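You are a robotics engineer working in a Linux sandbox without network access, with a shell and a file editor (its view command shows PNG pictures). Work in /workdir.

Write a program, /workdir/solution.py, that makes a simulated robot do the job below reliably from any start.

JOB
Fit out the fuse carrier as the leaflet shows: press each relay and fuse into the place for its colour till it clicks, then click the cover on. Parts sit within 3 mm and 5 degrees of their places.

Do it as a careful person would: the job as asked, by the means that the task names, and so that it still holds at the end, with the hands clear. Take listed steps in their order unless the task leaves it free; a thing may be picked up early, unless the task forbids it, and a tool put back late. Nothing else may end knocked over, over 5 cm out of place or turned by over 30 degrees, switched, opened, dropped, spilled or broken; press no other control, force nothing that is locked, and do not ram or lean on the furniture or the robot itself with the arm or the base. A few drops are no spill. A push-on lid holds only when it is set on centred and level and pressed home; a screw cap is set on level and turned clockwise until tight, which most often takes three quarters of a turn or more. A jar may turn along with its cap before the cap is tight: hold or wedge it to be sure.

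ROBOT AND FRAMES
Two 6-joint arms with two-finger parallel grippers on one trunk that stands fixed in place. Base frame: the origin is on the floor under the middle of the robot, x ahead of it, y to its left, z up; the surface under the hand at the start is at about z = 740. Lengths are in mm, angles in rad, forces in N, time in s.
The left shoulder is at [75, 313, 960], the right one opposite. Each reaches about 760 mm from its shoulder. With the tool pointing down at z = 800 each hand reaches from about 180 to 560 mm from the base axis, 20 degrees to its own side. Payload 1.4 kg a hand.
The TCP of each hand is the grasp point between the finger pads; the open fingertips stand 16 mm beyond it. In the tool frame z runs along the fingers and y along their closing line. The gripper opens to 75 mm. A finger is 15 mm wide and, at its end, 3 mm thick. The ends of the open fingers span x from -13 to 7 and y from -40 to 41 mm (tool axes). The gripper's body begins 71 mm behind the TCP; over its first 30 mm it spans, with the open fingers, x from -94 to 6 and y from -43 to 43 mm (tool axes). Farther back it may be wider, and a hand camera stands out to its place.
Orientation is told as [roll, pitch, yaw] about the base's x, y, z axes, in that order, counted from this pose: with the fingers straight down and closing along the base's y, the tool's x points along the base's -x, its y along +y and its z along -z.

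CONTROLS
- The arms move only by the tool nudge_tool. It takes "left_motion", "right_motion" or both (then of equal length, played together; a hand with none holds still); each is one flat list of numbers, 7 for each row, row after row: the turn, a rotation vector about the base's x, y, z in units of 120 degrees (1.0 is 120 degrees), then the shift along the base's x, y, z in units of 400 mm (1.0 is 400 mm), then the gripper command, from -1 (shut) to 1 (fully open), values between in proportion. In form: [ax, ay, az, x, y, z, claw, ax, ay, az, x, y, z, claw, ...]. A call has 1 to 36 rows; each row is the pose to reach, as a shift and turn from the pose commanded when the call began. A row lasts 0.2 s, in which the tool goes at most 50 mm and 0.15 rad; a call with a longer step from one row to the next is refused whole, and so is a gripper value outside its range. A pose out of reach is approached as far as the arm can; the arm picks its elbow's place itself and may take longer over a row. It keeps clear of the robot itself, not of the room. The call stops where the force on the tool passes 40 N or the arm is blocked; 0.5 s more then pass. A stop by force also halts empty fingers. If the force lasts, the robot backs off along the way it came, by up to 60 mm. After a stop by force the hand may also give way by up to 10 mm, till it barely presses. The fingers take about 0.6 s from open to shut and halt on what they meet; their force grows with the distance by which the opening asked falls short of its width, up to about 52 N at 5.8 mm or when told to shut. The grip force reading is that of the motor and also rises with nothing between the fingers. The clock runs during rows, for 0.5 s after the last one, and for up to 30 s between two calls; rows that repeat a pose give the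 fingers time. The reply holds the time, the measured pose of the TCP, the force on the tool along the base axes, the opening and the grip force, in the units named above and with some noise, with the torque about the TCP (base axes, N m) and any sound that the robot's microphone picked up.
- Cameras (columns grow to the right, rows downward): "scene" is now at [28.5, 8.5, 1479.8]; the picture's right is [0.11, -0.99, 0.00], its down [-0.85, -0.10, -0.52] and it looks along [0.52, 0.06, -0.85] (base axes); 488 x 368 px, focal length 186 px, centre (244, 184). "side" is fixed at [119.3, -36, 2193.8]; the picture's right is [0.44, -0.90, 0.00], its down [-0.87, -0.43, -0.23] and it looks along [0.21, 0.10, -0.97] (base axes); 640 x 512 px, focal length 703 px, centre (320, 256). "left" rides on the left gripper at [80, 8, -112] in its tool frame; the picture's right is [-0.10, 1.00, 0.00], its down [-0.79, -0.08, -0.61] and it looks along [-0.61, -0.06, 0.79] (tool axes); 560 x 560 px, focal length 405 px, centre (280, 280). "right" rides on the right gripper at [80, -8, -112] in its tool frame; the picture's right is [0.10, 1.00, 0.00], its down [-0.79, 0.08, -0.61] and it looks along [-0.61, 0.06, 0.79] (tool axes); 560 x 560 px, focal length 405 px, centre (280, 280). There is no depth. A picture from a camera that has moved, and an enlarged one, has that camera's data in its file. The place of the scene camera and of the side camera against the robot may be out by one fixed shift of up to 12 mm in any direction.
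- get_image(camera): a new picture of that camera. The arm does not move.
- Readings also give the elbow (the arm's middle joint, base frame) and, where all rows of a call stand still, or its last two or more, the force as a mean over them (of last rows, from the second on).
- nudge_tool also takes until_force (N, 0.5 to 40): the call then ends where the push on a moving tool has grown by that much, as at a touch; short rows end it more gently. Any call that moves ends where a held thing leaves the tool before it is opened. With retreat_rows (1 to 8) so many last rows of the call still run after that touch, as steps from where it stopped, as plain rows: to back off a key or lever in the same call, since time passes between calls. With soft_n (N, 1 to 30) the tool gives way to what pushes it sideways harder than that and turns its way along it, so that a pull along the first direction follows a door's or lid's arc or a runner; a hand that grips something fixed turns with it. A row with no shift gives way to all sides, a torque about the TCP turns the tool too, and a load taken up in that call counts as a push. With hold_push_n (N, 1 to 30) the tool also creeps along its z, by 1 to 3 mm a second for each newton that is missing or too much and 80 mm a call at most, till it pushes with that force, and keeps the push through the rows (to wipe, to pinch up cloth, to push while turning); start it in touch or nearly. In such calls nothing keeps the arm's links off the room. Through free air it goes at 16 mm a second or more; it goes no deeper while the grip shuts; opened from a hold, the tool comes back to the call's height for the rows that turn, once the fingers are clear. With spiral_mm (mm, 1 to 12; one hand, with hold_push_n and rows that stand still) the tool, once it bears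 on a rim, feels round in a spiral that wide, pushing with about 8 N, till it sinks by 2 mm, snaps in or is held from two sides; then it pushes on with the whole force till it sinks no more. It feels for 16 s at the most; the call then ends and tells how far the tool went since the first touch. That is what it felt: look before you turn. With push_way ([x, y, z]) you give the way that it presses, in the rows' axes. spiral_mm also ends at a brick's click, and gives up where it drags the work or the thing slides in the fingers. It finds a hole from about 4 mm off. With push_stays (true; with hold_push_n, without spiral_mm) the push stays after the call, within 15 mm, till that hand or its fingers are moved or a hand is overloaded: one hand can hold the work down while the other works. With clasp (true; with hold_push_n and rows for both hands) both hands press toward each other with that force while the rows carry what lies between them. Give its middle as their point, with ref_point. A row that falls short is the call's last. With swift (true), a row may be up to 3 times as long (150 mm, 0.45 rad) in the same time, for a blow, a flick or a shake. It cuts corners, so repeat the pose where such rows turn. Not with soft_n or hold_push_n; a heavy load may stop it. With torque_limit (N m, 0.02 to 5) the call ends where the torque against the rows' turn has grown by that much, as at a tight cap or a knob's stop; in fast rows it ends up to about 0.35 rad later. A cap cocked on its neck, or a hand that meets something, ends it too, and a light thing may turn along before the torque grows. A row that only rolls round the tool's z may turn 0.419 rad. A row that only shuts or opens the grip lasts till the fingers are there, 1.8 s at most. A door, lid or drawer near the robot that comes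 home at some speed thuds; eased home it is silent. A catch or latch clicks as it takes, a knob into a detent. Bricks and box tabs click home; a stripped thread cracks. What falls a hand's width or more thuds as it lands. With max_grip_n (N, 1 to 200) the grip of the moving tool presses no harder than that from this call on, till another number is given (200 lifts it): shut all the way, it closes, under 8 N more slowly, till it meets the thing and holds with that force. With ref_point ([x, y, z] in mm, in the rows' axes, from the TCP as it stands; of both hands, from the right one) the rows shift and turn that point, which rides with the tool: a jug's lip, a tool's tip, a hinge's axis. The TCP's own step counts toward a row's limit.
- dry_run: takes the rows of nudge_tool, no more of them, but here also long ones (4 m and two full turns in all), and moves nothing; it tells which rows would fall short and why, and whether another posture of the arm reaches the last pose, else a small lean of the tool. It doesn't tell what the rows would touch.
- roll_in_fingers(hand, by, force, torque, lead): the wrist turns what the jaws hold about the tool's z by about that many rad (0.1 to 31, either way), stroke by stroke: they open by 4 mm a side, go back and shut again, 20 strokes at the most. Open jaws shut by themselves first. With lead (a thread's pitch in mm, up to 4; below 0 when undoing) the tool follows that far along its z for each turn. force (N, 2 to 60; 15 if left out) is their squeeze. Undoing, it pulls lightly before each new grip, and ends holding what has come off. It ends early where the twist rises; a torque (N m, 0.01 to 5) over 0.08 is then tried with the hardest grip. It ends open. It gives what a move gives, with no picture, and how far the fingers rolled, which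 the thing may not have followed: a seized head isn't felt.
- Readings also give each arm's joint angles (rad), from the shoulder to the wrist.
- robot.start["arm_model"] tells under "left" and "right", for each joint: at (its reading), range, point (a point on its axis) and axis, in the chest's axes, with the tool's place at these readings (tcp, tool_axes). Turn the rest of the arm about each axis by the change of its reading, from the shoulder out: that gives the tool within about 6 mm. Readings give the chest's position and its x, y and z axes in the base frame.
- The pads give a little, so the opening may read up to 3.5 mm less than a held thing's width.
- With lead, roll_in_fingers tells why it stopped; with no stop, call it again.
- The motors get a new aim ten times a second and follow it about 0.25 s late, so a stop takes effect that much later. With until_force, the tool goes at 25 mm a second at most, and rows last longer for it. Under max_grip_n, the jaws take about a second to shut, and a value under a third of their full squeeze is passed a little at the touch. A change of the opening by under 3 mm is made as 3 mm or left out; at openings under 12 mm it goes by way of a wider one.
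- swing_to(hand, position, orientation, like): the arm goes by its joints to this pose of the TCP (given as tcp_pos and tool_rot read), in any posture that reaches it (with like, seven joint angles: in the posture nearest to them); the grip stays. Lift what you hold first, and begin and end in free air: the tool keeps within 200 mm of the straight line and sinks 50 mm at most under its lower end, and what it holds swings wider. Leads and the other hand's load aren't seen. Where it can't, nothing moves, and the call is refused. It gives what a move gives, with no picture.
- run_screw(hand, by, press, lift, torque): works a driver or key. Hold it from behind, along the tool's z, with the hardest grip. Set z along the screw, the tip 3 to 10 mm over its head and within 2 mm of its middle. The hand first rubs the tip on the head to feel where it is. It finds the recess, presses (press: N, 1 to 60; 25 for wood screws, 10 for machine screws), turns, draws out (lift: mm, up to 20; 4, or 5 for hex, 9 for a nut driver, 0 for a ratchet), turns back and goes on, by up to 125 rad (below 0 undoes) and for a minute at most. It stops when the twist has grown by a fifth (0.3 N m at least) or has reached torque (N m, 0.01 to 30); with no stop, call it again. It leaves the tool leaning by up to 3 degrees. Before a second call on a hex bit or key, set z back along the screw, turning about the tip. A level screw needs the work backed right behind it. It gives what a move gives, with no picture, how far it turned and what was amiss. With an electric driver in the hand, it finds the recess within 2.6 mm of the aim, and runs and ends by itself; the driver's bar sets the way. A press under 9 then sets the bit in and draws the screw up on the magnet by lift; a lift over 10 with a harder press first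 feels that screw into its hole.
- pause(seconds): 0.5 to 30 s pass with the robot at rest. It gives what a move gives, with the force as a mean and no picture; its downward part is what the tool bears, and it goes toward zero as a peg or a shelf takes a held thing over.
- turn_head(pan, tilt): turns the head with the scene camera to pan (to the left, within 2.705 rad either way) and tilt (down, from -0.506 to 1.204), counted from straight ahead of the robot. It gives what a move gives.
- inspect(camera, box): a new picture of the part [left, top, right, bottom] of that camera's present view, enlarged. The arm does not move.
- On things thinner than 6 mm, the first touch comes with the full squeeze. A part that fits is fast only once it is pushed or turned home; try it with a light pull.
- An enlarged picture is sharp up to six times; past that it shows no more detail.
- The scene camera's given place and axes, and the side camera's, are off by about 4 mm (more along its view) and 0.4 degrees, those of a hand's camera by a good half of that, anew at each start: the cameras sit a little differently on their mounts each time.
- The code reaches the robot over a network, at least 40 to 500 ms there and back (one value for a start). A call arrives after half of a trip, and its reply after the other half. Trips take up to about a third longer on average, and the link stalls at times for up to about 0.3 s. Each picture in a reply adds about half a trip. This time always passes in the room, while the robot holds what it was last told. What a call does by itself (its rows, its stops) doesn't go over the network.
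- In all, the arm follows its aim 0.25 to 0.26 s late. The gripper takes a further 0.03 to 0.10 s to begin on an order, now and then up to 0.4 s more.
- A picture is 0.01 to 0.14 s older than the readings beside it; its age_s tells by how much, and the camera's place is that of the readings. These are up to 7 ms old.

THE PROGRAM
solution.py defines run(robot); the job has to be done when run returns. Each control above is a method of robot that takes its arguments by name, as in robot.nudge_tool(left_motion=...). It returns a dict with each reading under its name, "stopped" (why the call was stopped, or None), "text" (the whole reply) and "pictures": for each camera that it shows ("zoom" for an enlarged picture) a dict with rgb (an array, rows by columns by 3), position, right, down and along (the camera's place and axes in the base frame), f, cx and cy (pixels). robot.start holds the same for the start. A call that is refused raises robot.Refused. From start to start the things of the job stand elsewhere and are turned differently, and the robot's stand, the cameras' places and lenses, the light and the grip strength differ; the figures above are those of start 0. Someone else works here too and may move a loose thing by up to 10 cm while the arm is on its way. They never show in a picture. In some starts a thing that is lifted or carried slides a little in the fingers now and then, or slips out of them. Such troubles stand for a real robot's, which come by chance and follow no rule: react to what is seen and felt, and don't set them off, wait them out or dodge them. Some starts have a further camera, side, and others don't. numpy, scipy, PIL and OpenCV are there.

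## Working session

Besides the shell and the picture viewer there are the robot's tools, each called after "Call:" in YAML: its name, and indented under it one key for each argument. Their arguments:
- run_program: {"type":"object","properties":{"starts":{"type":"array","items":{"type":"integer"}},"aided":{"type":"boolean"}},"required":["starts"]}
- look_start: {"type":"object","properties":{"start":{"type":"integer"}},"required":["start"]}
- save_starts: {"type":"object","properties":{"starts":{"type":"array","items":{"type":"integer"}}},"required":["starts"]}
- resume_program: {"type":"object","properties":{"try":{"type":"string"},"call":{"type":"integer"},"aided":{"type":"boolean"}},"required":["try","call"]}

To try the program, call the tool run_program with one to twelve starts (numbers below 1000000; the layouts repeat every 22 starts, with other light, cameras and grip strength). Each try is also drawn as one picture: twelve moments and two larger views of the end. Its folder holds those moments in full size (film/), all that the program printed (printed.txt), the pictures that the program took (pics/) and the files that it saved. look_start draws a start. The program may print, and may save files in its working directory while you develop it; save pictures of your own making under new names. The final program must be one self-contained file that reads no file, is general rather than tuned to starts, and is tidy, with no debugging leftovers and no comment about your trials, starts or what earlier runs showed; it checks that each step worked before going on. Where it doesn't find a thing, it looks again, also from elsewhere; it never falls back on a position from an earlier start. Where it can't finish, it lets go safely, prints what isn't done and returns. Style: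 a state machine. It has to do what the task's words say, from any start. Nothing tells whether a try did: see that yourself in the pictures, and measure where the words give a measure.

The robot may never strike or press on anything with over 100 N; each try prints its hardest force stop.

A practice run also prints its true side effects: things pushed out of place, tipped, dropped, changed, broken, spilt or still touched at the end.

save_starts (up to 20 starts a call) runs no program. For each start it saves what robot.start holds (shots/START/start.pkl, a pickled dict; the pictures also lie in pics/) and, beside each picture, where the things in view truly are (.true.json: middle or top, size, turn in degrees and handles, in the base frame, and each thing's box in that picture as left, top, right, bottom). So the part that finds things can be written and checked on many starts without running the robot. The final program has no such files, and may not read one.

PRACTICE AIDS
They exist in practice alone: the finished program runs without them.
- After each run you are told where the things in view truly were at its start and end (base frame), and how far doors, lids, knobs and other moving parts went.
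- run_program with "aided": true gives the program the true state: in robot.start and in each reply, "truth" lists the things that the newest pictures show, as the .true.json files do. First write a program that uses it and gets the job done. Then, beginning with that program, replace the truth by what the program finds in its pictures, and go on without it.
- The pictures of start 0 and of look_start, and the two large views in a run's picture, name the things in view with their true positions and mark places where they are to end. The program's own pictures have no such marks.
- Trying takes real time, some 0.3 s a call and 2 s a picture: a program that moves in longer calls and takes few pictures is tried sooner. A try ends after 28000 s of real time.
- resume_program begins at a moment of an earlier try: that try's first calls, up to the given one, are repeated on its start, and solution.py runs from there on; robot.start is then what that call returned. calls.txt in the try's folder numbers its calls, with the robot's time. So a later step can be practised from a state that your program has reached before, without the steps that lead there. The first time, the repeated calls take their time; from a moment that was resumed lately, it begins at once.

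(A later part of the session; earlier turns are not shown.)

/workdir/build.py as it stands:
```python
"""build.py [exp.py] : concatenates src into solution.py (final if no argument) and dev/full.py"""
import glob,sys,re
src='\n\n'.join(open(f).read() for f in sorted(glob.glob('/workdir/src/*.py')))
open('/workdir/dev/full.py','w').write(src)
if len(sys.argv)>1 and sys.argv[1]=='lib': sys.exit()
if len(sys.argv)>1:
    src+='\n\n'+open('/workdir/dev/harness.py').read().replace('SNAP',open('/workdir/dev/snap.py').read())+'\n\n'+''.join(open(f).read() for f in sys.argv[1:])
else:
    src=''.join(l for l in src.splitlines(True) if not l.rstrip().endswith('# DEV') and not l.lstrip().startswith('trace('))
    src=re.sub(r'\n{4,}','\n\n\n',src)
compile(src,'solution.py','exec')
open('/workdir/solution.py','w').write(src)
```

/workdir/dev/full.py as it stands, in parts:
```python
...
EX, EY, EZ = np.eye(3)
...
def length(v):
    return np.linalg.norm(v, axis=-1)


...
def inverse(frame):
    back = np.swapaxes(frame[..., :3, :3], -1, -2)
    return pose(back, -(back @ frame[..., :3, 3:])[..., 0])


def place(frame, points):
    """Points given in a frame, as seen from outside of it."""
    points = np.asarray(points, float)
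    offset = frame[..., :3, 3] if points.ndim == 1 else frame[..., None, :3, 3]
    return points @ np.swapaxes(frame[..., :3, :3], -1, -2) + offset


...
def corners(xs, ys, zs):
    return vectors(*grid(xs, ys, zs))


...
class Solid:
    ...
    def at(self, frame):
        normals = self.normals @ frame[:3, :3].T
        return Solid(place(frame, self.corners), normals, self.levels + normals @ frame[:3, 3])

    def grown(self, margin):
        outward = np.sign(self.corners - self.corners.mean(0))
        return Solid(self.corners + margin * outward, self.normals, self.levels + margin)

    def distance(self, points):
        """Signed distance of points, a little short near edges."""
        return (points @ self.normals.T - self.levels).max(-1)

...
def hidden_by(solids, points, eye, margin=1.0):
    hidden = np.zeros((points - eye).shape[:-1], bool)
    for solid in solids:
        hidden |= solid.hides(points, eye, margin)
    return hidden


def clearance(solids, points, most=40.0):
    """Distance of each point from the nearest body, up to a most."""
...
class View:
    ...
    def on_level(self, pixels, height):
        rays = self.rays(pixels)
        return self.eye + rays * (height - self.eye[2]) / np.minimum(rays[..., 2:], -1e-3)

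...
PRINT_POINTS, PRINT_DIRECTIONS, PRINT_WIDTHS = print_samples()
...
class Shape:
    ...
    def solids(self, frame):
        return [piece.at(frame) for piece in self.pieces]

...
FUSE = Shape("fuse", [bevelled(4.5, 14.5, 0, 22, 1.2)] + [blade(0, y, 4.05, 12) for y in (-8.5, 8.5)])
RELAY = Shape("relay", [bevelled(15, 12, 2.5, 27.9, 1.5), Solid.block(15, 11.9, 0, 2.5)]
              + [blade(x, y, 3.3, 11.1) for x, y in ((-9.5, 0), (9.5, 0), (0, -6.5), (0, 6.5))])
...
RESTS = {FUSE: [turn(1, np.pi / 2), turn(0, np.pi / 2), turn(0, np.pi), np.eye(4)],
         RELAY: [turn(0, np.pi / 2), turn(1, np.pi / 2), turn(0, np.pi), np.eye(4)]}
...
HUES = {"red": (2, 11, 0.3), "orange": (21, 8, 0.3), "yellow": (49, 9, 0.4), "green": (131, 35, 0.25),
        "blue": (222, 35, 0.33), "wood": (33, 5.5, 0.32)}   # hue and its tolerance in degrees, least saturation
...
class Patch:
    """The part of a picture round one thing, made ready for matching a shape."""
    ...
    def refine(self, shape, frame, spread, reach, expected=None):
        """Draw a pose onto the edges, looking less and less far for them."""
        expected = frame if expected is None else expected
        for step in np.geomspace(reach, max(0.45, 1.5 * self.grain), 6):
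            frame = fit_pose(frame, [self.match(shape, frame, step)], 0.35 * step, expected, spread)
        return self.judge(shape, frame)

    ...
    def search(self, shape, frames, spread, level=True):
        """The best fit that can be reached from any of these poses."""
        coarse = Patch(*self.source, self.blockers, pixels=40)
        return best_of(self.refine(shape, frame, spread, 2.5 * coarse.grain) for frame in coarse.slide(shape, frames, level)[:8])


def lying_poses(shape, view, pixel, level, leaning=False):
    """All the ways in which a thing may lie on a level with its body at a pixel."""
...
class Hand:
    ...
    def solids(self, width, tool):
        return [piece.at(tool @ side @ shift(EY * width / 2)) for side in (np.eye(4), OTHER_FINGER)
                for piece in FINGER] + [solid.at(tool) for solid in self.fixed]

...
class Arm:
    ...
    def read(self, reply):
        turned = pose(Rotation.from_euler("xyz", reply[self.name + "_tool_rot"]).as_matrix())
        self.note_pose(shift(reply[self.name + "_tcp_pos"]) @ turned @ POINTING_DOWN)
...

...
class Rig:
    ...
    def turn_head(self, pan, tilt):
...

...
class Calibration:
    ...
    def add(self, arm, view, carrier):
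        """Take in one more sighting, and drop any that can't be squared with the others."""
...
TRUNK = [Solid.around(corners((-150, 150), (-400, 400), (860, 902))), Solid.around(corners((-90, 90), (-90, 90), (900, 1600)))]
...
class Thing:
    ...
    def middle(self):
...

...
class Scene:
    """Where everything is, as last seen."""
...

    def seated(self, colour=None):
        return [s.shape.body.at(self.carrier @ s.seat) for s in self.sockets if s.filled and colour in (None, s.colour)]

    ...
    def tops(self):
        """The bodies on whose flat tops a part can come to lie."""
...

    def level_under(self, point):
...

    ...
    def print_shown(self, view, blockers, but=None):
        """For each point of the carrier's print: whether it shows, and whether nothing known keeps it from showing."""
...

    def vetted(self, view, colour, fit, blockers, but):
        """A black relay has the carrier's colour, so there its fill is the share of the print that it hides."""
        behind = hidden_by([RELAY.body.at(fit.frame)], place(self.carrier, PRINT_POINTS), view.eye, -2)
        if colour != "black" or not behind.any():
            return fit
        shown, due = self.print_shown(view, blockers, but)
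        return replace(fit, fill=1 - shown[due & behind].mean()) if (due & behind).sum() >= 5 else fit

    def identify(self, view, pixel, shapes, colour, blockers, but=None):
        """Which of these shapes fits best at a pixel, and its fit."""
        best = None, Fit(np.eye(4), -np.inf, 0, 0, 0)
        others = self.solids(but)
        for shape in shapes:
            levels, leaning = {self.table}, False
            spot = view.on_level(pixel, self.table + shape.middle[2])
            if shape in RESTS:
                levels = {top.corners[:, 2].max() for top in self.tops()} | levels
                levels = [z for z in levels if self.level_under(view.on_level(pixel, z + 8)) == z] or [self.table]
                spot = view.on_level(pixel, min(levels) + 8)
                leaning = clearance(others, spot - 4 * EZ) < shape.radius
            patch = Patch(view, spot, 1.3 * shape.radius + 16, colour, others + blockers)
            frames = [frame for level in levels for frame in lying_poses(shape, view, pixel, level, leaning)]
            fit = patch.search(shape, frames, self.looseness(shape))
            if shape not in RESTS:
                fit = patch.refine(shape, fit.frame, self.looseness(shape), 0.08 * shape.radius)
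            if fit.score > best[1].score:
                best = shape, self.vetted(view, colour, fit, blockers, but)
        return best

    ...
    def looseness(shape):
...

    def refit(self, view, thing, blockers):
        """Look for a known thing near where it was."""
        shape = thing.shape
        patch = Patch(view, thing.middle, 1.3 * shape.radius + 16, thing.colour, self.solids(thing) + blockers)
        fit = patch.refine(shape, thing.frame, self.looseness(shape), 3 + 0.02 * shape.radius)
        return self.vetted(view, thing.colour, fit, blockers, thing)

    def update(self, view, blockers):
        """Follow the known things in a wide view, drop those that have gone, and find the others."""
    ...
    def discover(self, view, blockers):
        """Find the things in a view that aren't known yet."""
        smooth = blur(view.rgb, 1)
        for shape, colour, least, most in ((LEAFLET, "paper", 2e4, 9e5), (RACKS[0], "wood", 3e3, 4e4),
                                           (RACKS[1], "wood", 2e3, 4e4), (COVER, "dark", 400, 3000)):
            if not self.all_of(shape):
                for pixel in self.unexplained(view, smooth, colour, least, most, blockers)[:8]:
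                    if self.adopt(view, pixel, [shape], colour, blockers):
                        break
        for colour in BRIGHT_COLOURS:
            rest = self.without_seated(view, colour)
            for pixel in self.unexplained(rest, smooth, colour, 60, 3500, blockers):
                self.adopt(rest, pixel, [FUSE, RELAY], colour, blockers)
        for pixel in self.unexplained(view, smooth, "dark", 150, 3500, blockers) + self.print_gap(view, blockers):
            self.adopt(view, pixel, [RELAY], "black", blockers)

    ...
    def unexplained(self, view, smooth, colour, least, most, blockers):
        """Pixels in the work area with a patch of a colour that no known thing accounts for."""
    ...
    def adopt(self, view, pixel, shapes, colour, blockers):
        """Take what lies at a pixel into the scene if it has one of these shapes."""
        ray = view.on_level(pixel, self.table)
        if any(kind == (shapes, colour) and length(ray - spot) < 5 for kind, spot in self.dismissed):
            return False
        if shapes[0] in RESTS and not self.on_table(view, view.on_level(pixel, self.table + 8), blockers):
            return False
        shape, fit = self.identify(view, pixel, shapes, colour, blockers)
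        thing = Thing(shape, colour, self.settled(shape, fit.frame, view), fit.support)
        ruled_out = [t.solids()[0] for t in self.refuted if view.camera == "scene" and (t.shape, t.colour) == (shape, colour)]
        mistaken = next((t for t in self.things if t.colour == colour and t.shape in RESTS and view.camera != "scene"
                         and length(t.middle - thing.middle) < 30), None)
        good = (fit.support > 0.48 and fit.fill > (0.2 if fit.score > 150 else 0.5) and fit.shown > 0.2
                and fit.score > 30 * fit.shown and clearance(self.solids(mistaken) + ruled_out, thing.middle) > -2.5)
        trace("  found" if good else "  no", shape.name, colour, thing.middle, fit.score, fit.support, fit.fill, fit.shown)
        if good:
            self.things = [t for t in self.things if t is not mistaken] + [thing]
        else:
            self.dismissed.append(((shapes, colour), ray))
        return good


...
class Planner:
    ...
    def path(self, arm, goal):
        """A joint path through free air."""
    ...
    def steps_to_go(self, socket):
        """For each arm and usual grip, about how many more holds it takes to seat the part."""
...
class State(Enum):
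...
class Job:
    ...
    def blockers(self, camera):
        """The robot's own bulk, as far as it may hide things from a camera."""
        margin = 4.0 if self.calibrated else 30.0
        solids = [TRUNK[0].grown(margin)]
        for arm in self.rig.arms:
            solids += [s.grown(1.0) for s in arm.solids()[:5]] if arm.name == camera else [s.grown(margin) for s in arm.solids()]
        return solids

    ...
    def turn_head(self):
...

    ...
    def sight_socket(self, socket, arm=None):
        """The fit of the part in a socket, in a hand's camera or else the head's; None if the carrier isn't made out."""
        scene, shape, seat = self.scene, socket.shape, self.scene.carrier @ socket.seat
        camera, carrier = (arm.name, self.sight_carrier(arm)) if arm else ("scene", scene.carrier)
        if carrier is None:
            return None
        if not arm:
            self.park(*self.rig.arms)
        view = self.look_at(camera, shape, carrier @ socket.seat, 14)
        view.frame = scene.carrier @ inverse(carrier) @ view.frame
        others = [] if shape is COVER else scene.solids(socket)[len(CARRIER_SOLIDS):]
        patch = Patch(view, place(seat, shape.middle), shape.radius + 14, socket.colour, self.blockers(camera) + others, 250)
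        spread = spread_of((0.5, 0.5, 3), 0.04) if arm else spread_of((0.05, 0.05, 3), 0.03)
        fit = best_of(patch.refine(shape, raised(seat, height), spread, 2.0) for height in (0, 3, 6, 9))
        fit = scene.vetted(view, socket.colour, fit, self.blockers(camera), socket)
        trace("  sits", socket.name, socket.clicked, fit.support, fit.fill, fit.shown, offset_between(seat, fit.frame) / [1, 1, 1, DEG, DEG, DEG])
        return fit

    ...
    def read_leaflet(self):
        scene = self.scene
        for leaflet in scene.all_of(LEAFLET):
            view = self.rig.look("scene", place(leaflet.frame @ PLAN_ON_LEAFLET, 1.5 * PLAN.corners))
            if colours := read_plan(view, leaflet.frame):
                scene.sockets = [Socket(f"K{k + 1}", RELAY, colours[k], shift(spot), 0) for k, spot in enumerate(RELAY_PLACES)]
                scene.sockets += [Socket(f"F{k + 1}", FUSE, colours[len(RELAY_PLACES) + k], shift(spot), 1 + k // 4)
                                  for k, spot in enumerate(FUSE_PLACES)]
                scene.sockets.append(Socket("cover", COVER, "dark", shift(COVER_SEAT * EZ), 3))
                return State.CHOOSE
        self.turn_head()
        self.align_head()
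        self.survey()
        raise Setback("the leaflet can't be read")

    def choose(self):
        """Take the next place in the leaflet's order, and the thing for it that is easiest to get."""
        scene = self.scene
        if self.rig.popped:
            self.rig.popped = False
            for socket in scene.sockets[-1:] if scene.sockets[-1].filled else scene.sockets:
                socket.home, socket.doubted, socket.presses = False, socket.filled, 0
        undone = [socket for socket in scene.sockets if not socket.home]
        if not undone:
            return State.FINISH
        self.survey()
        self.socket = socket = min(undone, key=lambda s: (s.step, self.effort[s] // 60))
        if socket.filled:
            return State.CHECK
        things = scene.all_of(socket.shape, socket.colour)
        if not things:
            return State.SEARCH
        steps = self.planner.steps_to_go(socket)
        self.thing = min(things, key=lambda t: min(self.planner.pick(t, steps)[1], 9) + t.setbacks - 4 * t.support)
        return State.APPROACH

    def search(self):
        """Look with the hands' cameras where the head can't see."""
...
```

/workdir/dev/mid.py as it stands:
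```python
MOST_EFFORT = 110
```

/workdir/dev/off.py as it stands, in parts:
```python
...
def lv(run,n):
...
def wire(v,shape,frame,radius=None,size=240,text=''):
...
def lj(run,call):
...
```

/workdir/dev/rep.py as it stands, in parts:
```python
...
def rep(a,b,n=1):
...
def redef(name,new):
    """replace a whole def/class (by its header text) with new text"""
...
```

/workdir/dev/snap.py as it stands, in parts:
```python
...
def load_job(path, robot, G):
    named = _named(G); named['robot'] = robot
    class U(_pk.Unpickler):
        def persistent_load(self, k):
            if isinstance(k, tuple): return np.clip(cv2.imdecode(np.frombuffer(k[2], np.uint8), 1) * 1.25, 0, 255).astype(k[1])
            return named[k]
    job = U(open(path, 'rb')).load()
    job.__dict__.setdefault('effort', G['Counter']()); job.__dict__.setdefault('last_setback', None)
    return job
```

View /tmp/a.png

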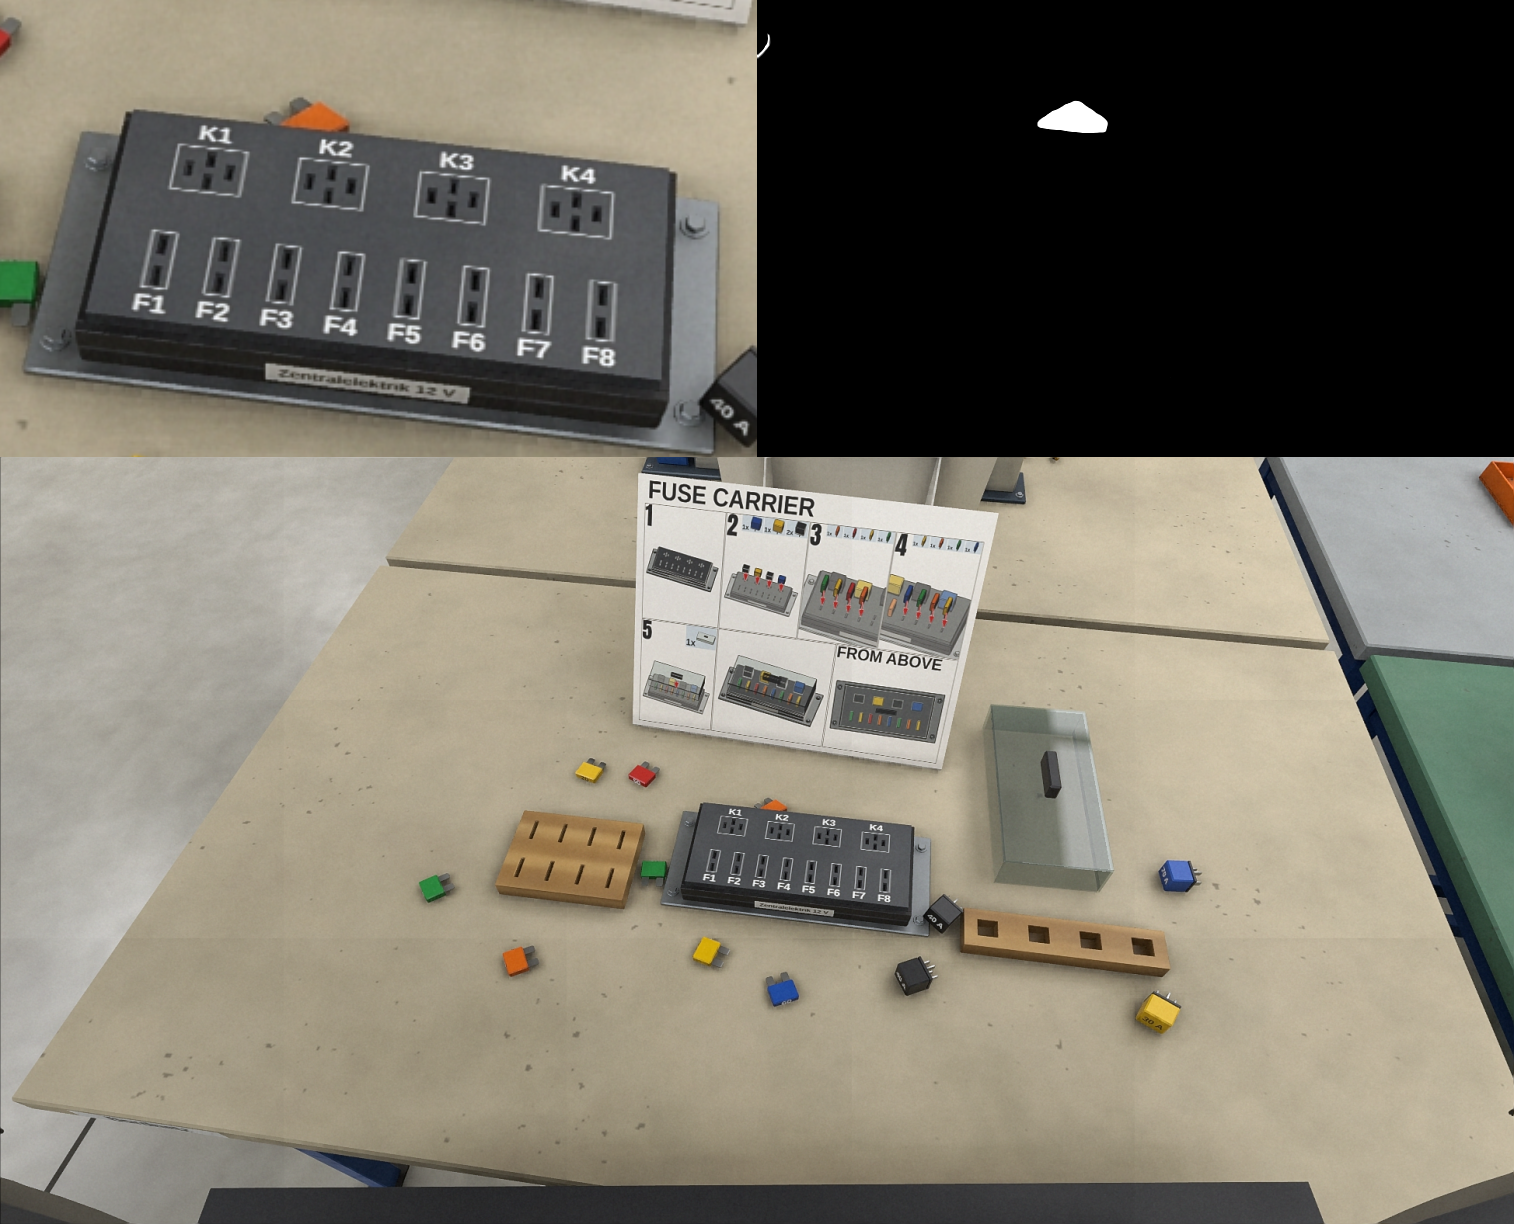

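```bash
cd /workdir/dev && cat > e34.py <<'EOF'
from rep import *
redef('def vetted(','''
    def vetted(self, view, thing, fit, blockers, but):
        """A part on the carrier hides the print. That alone tells a black one from the carrier."""
        behind = hidden_by([thing.shape.body.at(fit.frame)], place(self.carrier, PRINT_POINTS), view.eye, -2)
        if thing.shape not in RESTS or not behind.any():
            return fit
        shown, due = self.print_shown(view, blockers, but)
        if (due & behind).sum() < 5:
            return fit
        hides = 1 - shown[due & behind].mean()
        return replace(fit, score=fit.score - 50 * (hides < 0.5), fill=hides if thing.colour == "black" else min(hides, fit.fill))
''')
redef('def identify(','''
    def identify(self, view, pixel, shapes, colour, blockers, but=None):
        """Which of these shapes fits best at a pixel, and its fit."""
        others, fits = self.solids(but), []
        for shape in shapes:
            levels, leaning = {self.table}, False
            spot = view.on_level(pixel, self.table + shape.middle[2])
            if shape in RESTS:
                levels = {top.corners[:, 2].max() for top in self.tops()} | levels
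                levels = [z for z in levels if self.level_under(view.on_level(pixel, z + 8)) == z] or [self.table]
                spot = view.on_level(pixel, min(levels) + 8)
                leaning = clearance(others, spot - 4 * EZ) < shape.radius
            patch = Patch(view, spot, 1.3 * shape.radius + 16, colour, others + blockers)
            for level in levels:
                fit = patch.search(shape, lying_poses(shape, view, pixel, level, leaning), self.looseness(shape))
                if shape not in RESTS:
                    fit = patch.refine(shape, fit.frame, self.looseness(shape), 0.08 * shape.radius)
                fits.append((shape, self.vetted(view, shape, colour, fit, blockers, but)))
        return max(fits, key=lambda pair: pair[1].score)
''')
rep('def vetted(self, view, thing, fit,','def vetted(self, view, shape, colour, fit,')
rep('hidden_by([thing.shape.body.at(fit.frame)]','hidden_by([shape.body.at(fit.frame)]')
rep('if thing.shape not in RESTS or not behind','if shape not in RESTS or not behind')
rep('fill=hides if thing.colour ==','fill=hides if colour ==')
rep('self.vetted(view, thing.colour, fit','self.vetted(view, shape, thing.colour, fit')
rep('scene.vetted(view, socket.colour, fit','scene.vetted(view, shape, socket.colour, fit')
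rep('''            for pixel in self.unexplained(rest, smooth, colour, 60, 3500, blockers):
                self.adopt(rest, pixel, [FUSE, RELAY], colour, blockers)
''','''            shapes = [shape for shape in RESTS if self.wants(shape, colour)] or list(RESTS)
            for pixel in self.unexplained(rest, smooth, colour, 60, 3500, blockers):
                self.adopt(rest, pixel, shapes, colour, blockers)
''')
rep('''    def seated(self, colour=None):
''','''    def wants(self, shape, colour):
        return any((s.shape, s.colour, s.filled) == (shape, colour, False) for s in self.sockets)

    def seated(self, colour=None):
''')
rep('''                return State.CHOOSE
        self.turn_head()
''','''                scene.things = [t for t in scene.things if t.shape not in RESTS or scene.wants(t.shape, t.colour)]
                return State.CHOOSE
        self.turn_head()
''')
rep('''        steps = self.planner.steps_to_go(socket)
        self.thing = min(things, key=''','''        steps = self.planner.steps_to_go(socket)
        things = [t for t in things if scene.tops()[0].distance(t.middle - 35 * EZ) < 0] or things   # first clear the carrier
        self.thing = min(things, key=''')
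EOF
python e34.py; cd ..; python build.py lib; cd dev; ls *.py | tr '\n' ' '; python - <<'EOF'
s=open('snap.py').read()
s=s.replace("    return job\n","    for s in (job.scene.sockets if job.scene else []): s.__dict__.setdefault('dead_ends', [])\n    return job\n")
open('snap.py','w').write(s)
EOF
cat > x4.py <<'EOF'
"""rediscover everything in the first survey after the leaflet and compare with the truth"""
from off import *
import os
seen=set()
for d in sorted(glob.glob('/workdir/runs/02[3-9]*')+glob.glob('/workdir/runs/03*'))[::-1][int(sys.argv[1])::2]:
    run=os.path.basename(d); st=d.split('start')[1]
    L=[l.split() for l in open(d+'/log.txt') if 'STATE APPROACH' in l or 'STATE SEARCH' in l]
    if st in seen or not L or L[0][5]!='K1': continue
    w=L[0]; v=lv(run,int(w[1][1:])); job=lj(run,f'{int(w[0][1:]):04d}_{w[4]}'); sc=job.scene; seen.add(st)
    sc.things=[t for t in sc.things if t.shape not in RESTS]; sc.dismissed=[]; t=time.time(); sc.discover(v,job.blockers('scene')); sc.update(v,job.blockers('scene'))
    T=[x for x in v.truth if ('fuse' in x['name'] or 'relay' in x['name']) and not any(k in x['name'] for k in ('rack','carrier'))]
    out=[]; used=set()
    for th in sc.things:
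        if th.shape in RESTS:
            x=min(T,key=lambda x:length(np.array(x['centre'])-th.middle)); e=length(np.array(x['centre'])-th.middle); used.add(x['name'])
            if e>9 or th.shape.name not in x['name']: out.append((th.colour,th.shape.name,x['name'],round(e),round(th.support,2)))
    print(st,len(T),'%.0fs'%(time.time()-t),out,'missed',[x['name'] for x in T if x['name'] not in used],flush=True)
EOF
(OMP_NUM_THREADS=1 python x4.py 0 > /tmp/o0 2>&1 &  OMP_NUM_THREADS=1 python x4.py 1 > /tmp/o1 2>&1; wait); cat /tmp/o0 /tmp/o1 | sed 's/np.float64//g'
```

```text
car0.py dims.py e1.py e2.py e3.py e31.py e32.py e33.py e34.py e4.py e5.py e6.py full.py full_024.py full_025.py full_026.py full_028.py full_old.py harness.py lib0.py mid.py mont.py mv.py none.py off.py only.py plot.py rep.py res.py short.py show.py snap.py t1.py t2.py t3.py t4.py t5.py t6.py t7.py t8.py t_cal.py t_cal2.py t_cal3.py t_cal4.py t_cal5.py t_cal6.py t_cal7.py t_cov.py t_hold.py t_lag.py t_lag2.py t_lag3.py t_plan.py t_survey.py tr.py truth.py u1.py u2.py u3.py u4.py u5.py u6.py u7.py u8.py u9.py u9b.py w1.py w2.py w3.py w4.py w5.py w6.py w7.py w8.py w9.py x1.py x2.py x3.py x4.py x5.py 8 13 11s [('blue', 'relay', 'blade fuse', 252, (0.48))] missed ['fuse cover']
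31 13 6s [('black', 'relay', 'relay', 10, (0.69))] missed ['fuse cover']
27 13 10s [('orange', 'fuse', 'blade fuse', 11, (0.73)), ('yellow', 'relay', 'blade fuse', 83, (0.57))] missed ['fuse cover']
21 13 10s [('red', 'fuse', 'blade fuse', 11, (0.74)), ('orange', 'fuse', 'blade fuse', 9, (0.74)), ('yellow', 'fuse', 'blade fuse', 13, (0.73)), ('green', 'fuse', 'blade fuse', 9, (0.8)), ('blue', 'relay', 'blade fuse', 260, (0.53)), ('black', 'relay', 'blade fuse', 240, (0.52))] missed ['fuse cover']
20 13 12s [('blue', 'fuse', 'relay', 148, (0.51)), ('blue', 'fuse', 'relay', 145, (0.58)), ('black', 'relay', 'relay', 167, (0.5))] missed ['fuse cover']
18 13 8s [('orange', 'fuse', 'blade fuse', 14, (0.76)), ('yellow', 'relay', 'relay', 13, (0.74)), ('green', 'fuse', 'blade fuse', 13, (0.77))] missed ['fuse cover']
16 13 11s [('orange', 'fuse', 'blade fuse', 13, (0.77)), ('yellow', 'relay', 'relay', 12, (0.77)), ('green', 'fuse', 'blade fuse', 15, (0.8)), ('blue', 'relay', 'relay', 11, (0.74)), ('blue', 'fuse', 'blade fuse', 11, (0.8)), ('black', 'relay', 'relay', 12, (0.81))] missed ['fuse cover']
4 13 9s [('orange', 'fuse', 'blade fuse', 10, (0.65)), ('yellow', 'relay', 'relay', 13, (0.74)), ('yellow', 'fuse', 'blade fuse', 9, (0.65)), ('green', 'fuse', 'blade fuse', 11, (0.72)), ('green', 'fuse', 'blade fuse', 11, (0.72)), ('blue', 'fuse', 'blade fuse', 10, (0.7)), ('black', 'relay', 'relay', 10, (0.65)), ('black', 'relay', 'relay', 17, (0.73))] missed ['fuse cover']
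12 13 9s [('orange', 'fuse', 'blade fuse', 10, (0.75)), ('yellow', 'relay', 'relay', 10, (0.52)), ('green', 'fuse', 'blade fuse', 10, (0.75)), ('blue', 'fuse', 'blade fuse', 13, (0.76)), ('black', 'relay', 'relay', 10, (0.68))] missed ['fuse cover']
2 13 7s [('yellow', 'fuse', 'blade fuse', 10, (0.64)), ('blue', 'relay', 'relay', 13, (0.73)), ('blue', 'fuse', 'blade fuse', 11, (0.72)), ('black', 'relay', 'relay', 14, (0.76))] missed ['fuse cover']
0 13 9s [] missed ['fuse cover']
6 13 9s [('orange', 'fuse', 'blade fuse', 10, (0.73)), ('green', 'fuse', 'blade fuse', 10, (0.82)), ('blue', 'fuse', 'relay', 10, (0.65))] missed ['fuse cover']
10 13 11s [('black', 'relay', 'relay', 16, (0.66))] missed ['fuse cover']
Traceback (most recent call last):
  File "/workdir/dev/x4.py", line 9, in <module>
    w=L[0]; v=lv(run,int(w[1][1:])); job=lj(run,f'{int(w[0][1:]):04d}_{w[4]}'); sc=job.scene; seen.add(st)
                                         ~~^^^^^^^^^^^^^^^^^^^^^^^^^^^^^^^^^^^
  File "/workdir/dev/off.py", line 29, in lj
    return load_job(f,None,vars(full))
  File "<string>", line 22, in load_job
  File "<string>", line 21, in persistent_load
KeyError: 'Lag'
36 13 11s [('red', 'fuse', 'blade fuse', 15, (0.75)), ('yellow', 'relay', 'relay', 13, (0.63)), ('yellow', 'fuse', 'blade fuse', 11, (0.72)), ('green', 'fuse', 'blade fuse', 13, (0.78)), ('blue', 'relay', 'relay', 14, (0.71)), ('black', 'relay', 'relay', 9, (0.7))] missed ['fuse cover']
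28 13 7s [('yellow', 'relay', 'relay', 12, (0.68)), ('yellow', 'fuse', 'blade fuse', 11, (0.77)), ('blue', 'fuse', 'blade fuse', 10, (0.74)), ('blue', 'fuse', 'relay', 11, (0.64))] missed ['fuse cover']
25 13 10s [('orange', 'fuse', 'blade fuse', 9, (0.69))] missed ['fuse cover']
2 13 7s [('blue', 'relay', 'relay', 13, (0.73)), ('blue', 'fuse', 'blade fuse', 11, (0.73)), ('black', 'relay', 'relay', 14, (0.76))] missed ['fuse cover']
19 13 7s [('red', 'fuse', 'blade fuse', 17, (0.82)), ('orange', 'fuse', 'blade fuse', 17, (0.68)), ('orange', 'fuse', 'blade fuse', 12, (0.79)), ('yellow', 'fuse', 'blade fuse', 10, (0.67)), ('yellow', 'fuse', 'blade fuse', 21, (0.75)), ('green', 'fuse', 'blade fuse', 9, (0.72)), ('green', 'fuse', 'blade fuse', 17, (0.8)), ('blue', 'relay', 'relay', 11, (0.77))] missed ['fuse cover']
17 13 10s [('red', 'fuse', 'blade fuse', 11, (0.73)), ('yellow', 'fuse', 'blade fuse', 12, (0.75)), ('green', 'fuse', 'blade fuse', 12, (0.76))] missed ['fuse cover']
15 13 9s [('yellow', 'relay', 'relay', 9, (0.67)), ('blue', 'relay', 'relay', 10, (0.78))] missed ['fuse cover']
7 13 8s [('yellow', 'relay', 'relay', 11, (0.72)), ('yellow', 'fuse', 'blade fuse', 10, (0.8))] missed ['fuse cover']
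13 13 9s [('red', 'fuse', 'blade fuse', 12, (0.76)), ('orange', 'fuse', 'blade fuse', 9, (0.72)), ('yellow', 'relay', 'relay', 12, (0.75)), ('yellow', 'fuse', 'blade fuse', 14, (0.75)), ('green', 'fuse', 'blade fuse', 10, (0.77)), ('blue', 'relay', 'relay', 14, (0.74)), ('blue', 'fuse', 'blade fuse', 11, (0.78)), ('black', 'relay', 'relay', 9, (0.65))] missed ['fuse cover']
11 13 12s [('red', 'fuse', 'blade fuse', 10, (0.69)), ('orange', 'fuse', 'blade fuse', 10, (0.74)), ('orange', 'fuse', 'blade fuse', 12, (0.77)), ('blue', 'fuse', 'relay', 27, (0.67)), ('black', 'relay', 'relay', 253, (0.55)), ('black', 'relay', 'relay', 13, (0.73)), ('black', 'relay', 'relay', 12, (0.72)), ('black', 'relay', 'relay', 299, (0.56)), ('black', 'relay', 'relay', 233, (0.53))] missed ['fuse cover']
3 13 9s [('black', 'relay', 'relay', 9, (0.74))] missed ['fuse cover']
1 13 8s [('orange', 'fuse', 'blade fuse', 12, (0.76)), ('orange', 'fuse', 'blade fuse', 11, (0.72)), ('yellow', 'relay', 'relay', 11, (0.71)), ('green', 'fuse', 'blade fuse', 13, (0.77)), ('blue', 'fuse', 'blade fuse', 15, (0.76)), ('black', 'relay', 'relay', 15, (0.75))] missed ['fuse cover']
9 13 6s [('red', 'fuse', 'blade fuse', 11, (0.71)), ('orange', 'fuse', 'blade fuse', 11, (0.73)), ('orange', 'fuse', 'blade fuse', 12, (0.77)), ('yellow', 'fuse', 'blade fuse', 12, (0.74)), ('yellow', 'fuse', 'blade fuse', 9, (0.81)), ('green', 'fuse', 'blade fuse', 11, (0.79)), ('black', 'relay', 'relay', 9, (0.79))] missed ['fuse cover']
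5 13 9s [('yellow', 'relay', 'blade fuse', 81, (0.59))] missed ['fuse cover']
Traceback (most recent call last):
  File "/workdir/dev/x4.py", line 9, in <module>
    w=L[0]; v=lv(run,int(w[1][1:])); job=lj(run,f'{int(w[0][1:]):04d}_{w[4]}'); sc=job.scene; seen.add(st)
                                         ~~^^^^^^^^^^^^^^^^^^^^^^^^^^^^^^^^^^^
  File "/workdir/dev/off.py", line 29, in lj
    return load_job(f,None,vars(full))
  File "<string>", line 22, in load_job
  File "<string>", line 21, in persistent_load
KeyError: 'Lag'
```

```bash
cd /workdir/dev && python - <<'EOF'
s=open('x4.py').read()
s=s.replace("if st in seen or","if st not in ('8','27','21','20','6','28','11') or st in seen or").replace("e>9","e>25").replace("[int(sys.argv[1])::2]","")
s=s.replace("out.append((th.colour,th.shape.name,x['name'],round(e),round(th.support,2)))","out.append((th.colour,th.shape.name,th.middle.round())); ims.append(wire(v,th.shape,th.frame,70,260,f'{st} {th.colour} {th.shape.name}'))")
s=s.replace("seen=set()","seen=set(); ims=[]").replace(",'missed',[x['name'] for x in T if x['name'] not in used]","")
s+="ims+=[ims[0]*0]*(-len(ims)%5); cv2.imwrite('/tmp/a.png',np.vstack([np.hstack(ims[i:i+5]) for i in range(0,len(ims),5)]))\n"
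open('x6.py','w').write(s)
EOF
python x6.py
```

```text
8 13 11s [('blue', 'relay', array([191., 353., 766.]))]
28 13 7s [('blue', 'fuse', array([ 615., -225.,  764.]))]
27 13 10s [('yellow', 'relay', array([532., -23., 805.]))]
21 13 10s [('blue', 'relay', array([179., 358., 767.])), ('black', 'relay', array([176., 317., 756.]))]
20 13 12s [('blue', 'fuse', array([ 195., -344.,  763.])), ('blue', 'fuse', array([ 198., -343.,  763.])), ('black', 'relay', array([ 186., -303.,  767.]))]
11 13 12s [('blue', 'fuse', array([ 601., -153.,  744.])), ('black', 'relay', array([ 176., -384.,  766.])), ('black', 'relay', array([ 178., -473.,  766.])), ('black', 'relay', array([ 176., -333.,  766.]))]
6 13 9s [('blue', 'fuse', array([ 616., -219.,  763.]))]
```

View /tmp/a.png

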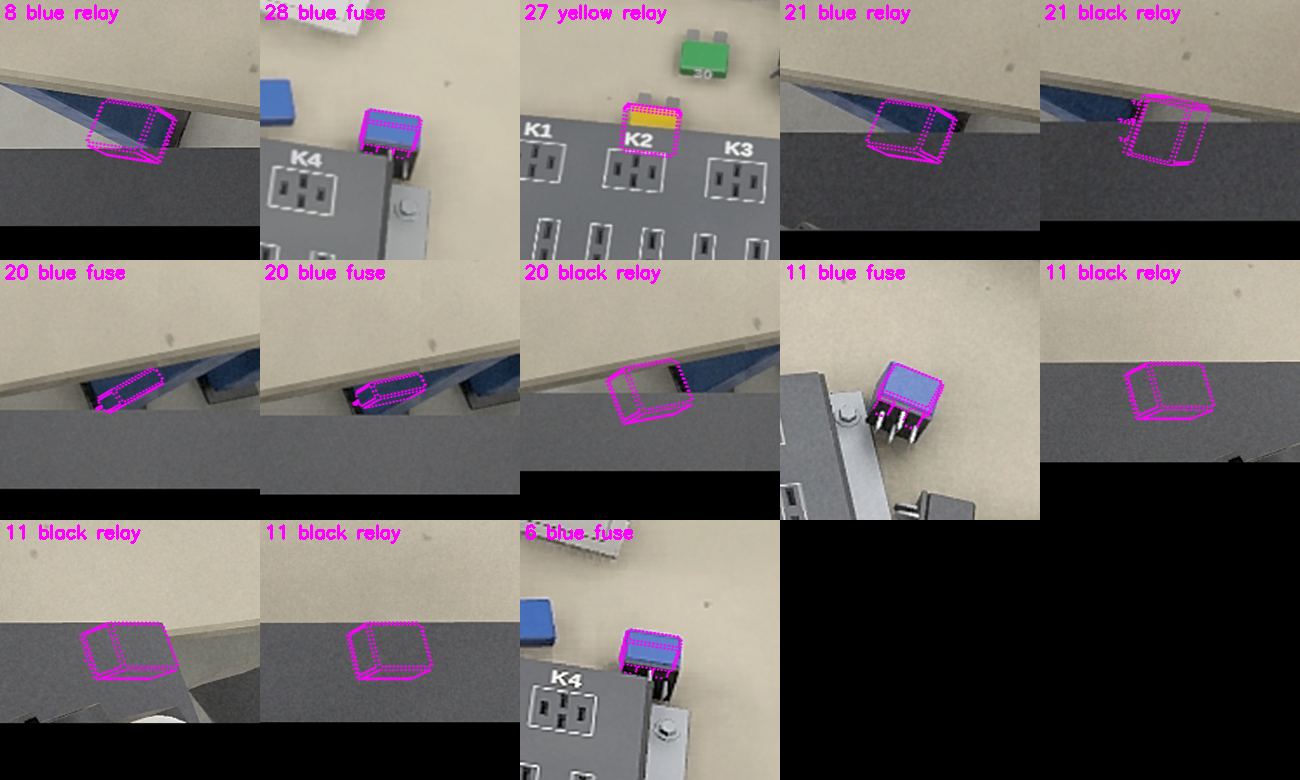

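```bash
cd /workdir/dev && cat > e35.py <<'EOF'
from rep import *
rep('''            patch = Patch(view, spot, 1.3 * shape.radius + 16, colour, others + blockers)
            for level in levels:
''','''            for level in levels:
                patch = Patch(view, spot, 1.3 * shape.radius + 16, colour, self.maskers(colour, level, but) + blockers)
''')
rep('''        others, fits = self.solids(but), []
''','''        fits = []
''')
rep('leaning = clearance(others, spot','leaning = clearance(self.solids(but), spot')
rep('''        patch = Patch(view, thing.middle, 1.3 * shape.radius + 16, thing.colour, self.solids(thing) + blockers)
''','''        others = self.maskers(thing.colour, place(thing.frame, shape.corners)[:, 2].min(), thing)
        patch = Patch(view, thing.middle, 1.3 * shape.radius + 16, thing.colour, others + blockers)
''')
rep('''    def identify(self, view, pixel''','''    def maskers(self, colour, level, but):
        """The bodies that may hide a thing on this level or, if it has no bright colour, be taken for it."""
        return [solid for solid in self.solids(but) if colour not in HUES or solid.corners[:, 2].max() > level + 3]

    def identify(self, view, pixel''')
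rep('solids = [TRUNK[0].grown(margin)]','solids = [TRUNK[0].grown(max(margin, 16))]')
EOF
python e35.py; cd ..; python build.py lib; cd dev; sed -i "s/e>9/e>25/; s/02\[3-9\]/02[4-9]/; s/('rack','carrier')/('rack','carrier','cover')/" x4.py; (OMP_NUM_THREADS=1 python x4.py 0 > /tmp/o0 2>&1 &  OMP_NUM_THREADS=1 python x4.py 1 > /tmp/o1 2>&1; wait); cat /tmp/o0 /tmp/o1 | sed 's/np.float64//g' | grep -v '\[\] missed \[\]' | cut -c1-250; cat /tmp/o0 /tmp/o1 | wc -l
```

```text
8 12 10s [('blue', 'relay', 'blade fuse', 251, (0.64))] missed []
27 12 10s [('yellow', 'fuse', 'blade fuse', 66, (0.66))] missed []
20 12 12s [('blue', 'relay', 'relay', 153, (0.74)), ('blue', 'fuse', 'relay', 146, (0.67)), ('black', 'relay', 'relay', 149, (0.68)), ('blue', 'relay', 'relay', 151, (0.49))] missed []
6 12 9s [('blue', 'fuse', 'relay', 10, (0.65))] missed []
28 12 7s [('blue', 'fuse', 'relay', 11, (0.64))] missed []
11 12 12s [('blue', 'fuse', 'relay', 27, (0.67)), ('black', 'relay', 'relay', 407, (0.85))] missed []
5 12 9s [('yellow', 'fuse', 'blade fuse', 58, (0.61))] missed []
27
```

```bash
cd /workdir/dev && sed -i "s/('8','27','21','20','6','28','11')/('8','27','20','5','11')/; s/02\[3-9\]/02[4-9]/" x6.py && python - <<'EOF'
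s=open('x6.py').read()
s=s.replace("seen=set(); ims=[]","""seen=set(); ims=[]
_v=Scene.vetted
def vv(self,view,shape,colour,fit,b,but):
    r=_v(self,view,shape,colour,fit,b,but); m=place(inverse(self.carrier)@fit.frame,shape.middle)
    if but is None and shape in RESTS and abs(m[0])<130 and -60<m[1]<110: print('   ',shape.name,colour,m,'%.0f %.2f %.2f %.2f'%(r.score,r.support,r.fill,r.shown))
    return r
Scene.vetted=vv""")
open('x7.py','w').write(s)
EOF
python x7.py
```

```text
    fuse orange [-37.45  52.46  15.12] 20 0.50 0.76 1.00
    fuse orange [-39.62  83.   -27.85] 24 0.57 0.96 0.41
8 13 9s [('blue', 'relay', array([193., 358., 753.]))]
    fuse yellow [-20.29  52.43  15.64] 35 0.66 0.94 1.00
    fuse yellow [-22.15  84.37 -32.28] 35 0.78 0.97 0.36
    relay yellow [-19.73  37.72  23.02] -6 0.41 0.39 1.00
    relay yellow [-21.05  68.58 -17.16] 34 0.69 0.92 0.28
27 13 9s [('yellow', 'fuse', array([548., -26., 796.]))]
    relay yellow [ 58.21 107.64 -28.35] 105 0.75 0.96 1.00
    relay yellow [-78.36  89.28 -13.9 ] 22 0.48 0.62 0.71
20 13 12s [('blue', 'relay', array([ 194., -400.,  767.])), ('blue', 'fuse', array([ 198., -344.,  763.])), ('black', 'relay', array([ 196., -390.,  753.])), ('blue', 'relay', array([ 198., -408.,  752.]))]
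    fuse orange [-87.29  87.66 -35.44] 44 0.77 0.97 0.53
    relay yellow [ -2.13  92.02 -13.57] 8 0.41 0.55 0.83
11 13 11s [('blue', 'fuse', array([ 601., -153.,  744.])), ('black', 'relay', array([ 181., -619.,  766.]))]
    fuse yellow [-20.04  57.5    9.14] 38 0.61 0.94 1.00
    fuse yellow [-21.64  85.74 -29.82] 36 0.65 0.97 0.65
    relay yellow [-20.31  37.83  23.03] 4 0.47 0.41 1.00
    relay yellow [-21.91  68.46 -16.99] 36 0.75 0.93 0.27
5 13 8s [('yellow', 'fuse', array([553., -31., 790.]))]
```

View /tmp/a.png

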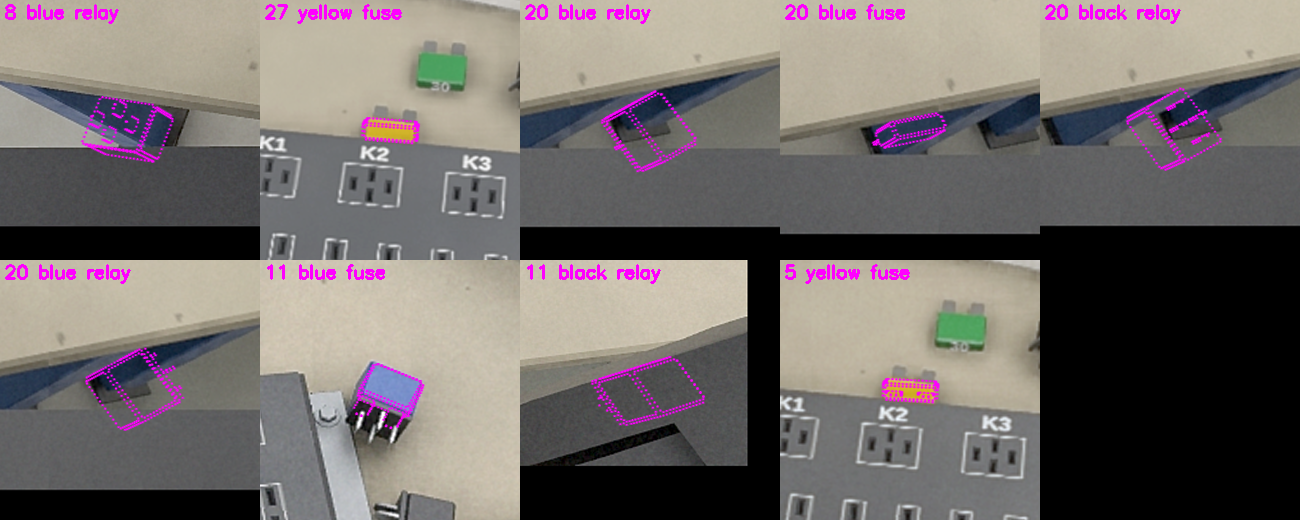

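```bash
cd /workdir/dev && cat > e36.py <<'EOF'
from rep import *
rep('''                fits.append((shape, self.vetted(''','''                fit.score -= 0.3 * (level - self.table)   # things lie behind others more often than on them
                fits.append((shape, self.vetted(''')
rep('''                and fit.score > 30 * fit.shown and clearance(self.solids(mistaken) + ruled_out, thing.middle) > -2.5)
''','''                and fit.score > 30 * fit.shown and clearance(self.solids(mistaken) + ruled_out, thing.middle) > -2.5
                and not hidden_by(blockers, thing.middle, view.eye, 0))
''')
EOF
python e36.py; cd ..; python build.py lib; cd dev; (OMP_NUM_THREADS=1 python x4.py 0 > /tmp/o0 2>&1 &  OMP_NUM_THREADS=1 python x4.py 1 > /tmp/o1 2>&1; wait); cat /tmp/o0 /tmp/o1 | sed 's/np.float64//g' | grep -v '\[\] missed \[\]' | cut -c1-250; cat /tmp/o0 /tmp/o1 | wc -l; cd ..; python build.py dev/mid.py
```

```text
6 12 9s [('blue', 'fuse', 'relay', 10, (0.65))] missed []
28 12 7s [('blue', 'fuse', 'relay', 11, (0.64))] missed []
11 12 11s [('blue', 'fuse', 'relay', 27, (0.67))] missed []
5 12 9s [('yellow', 'relay', 'blade fuse', 30, (0.75))] missed []
27
```

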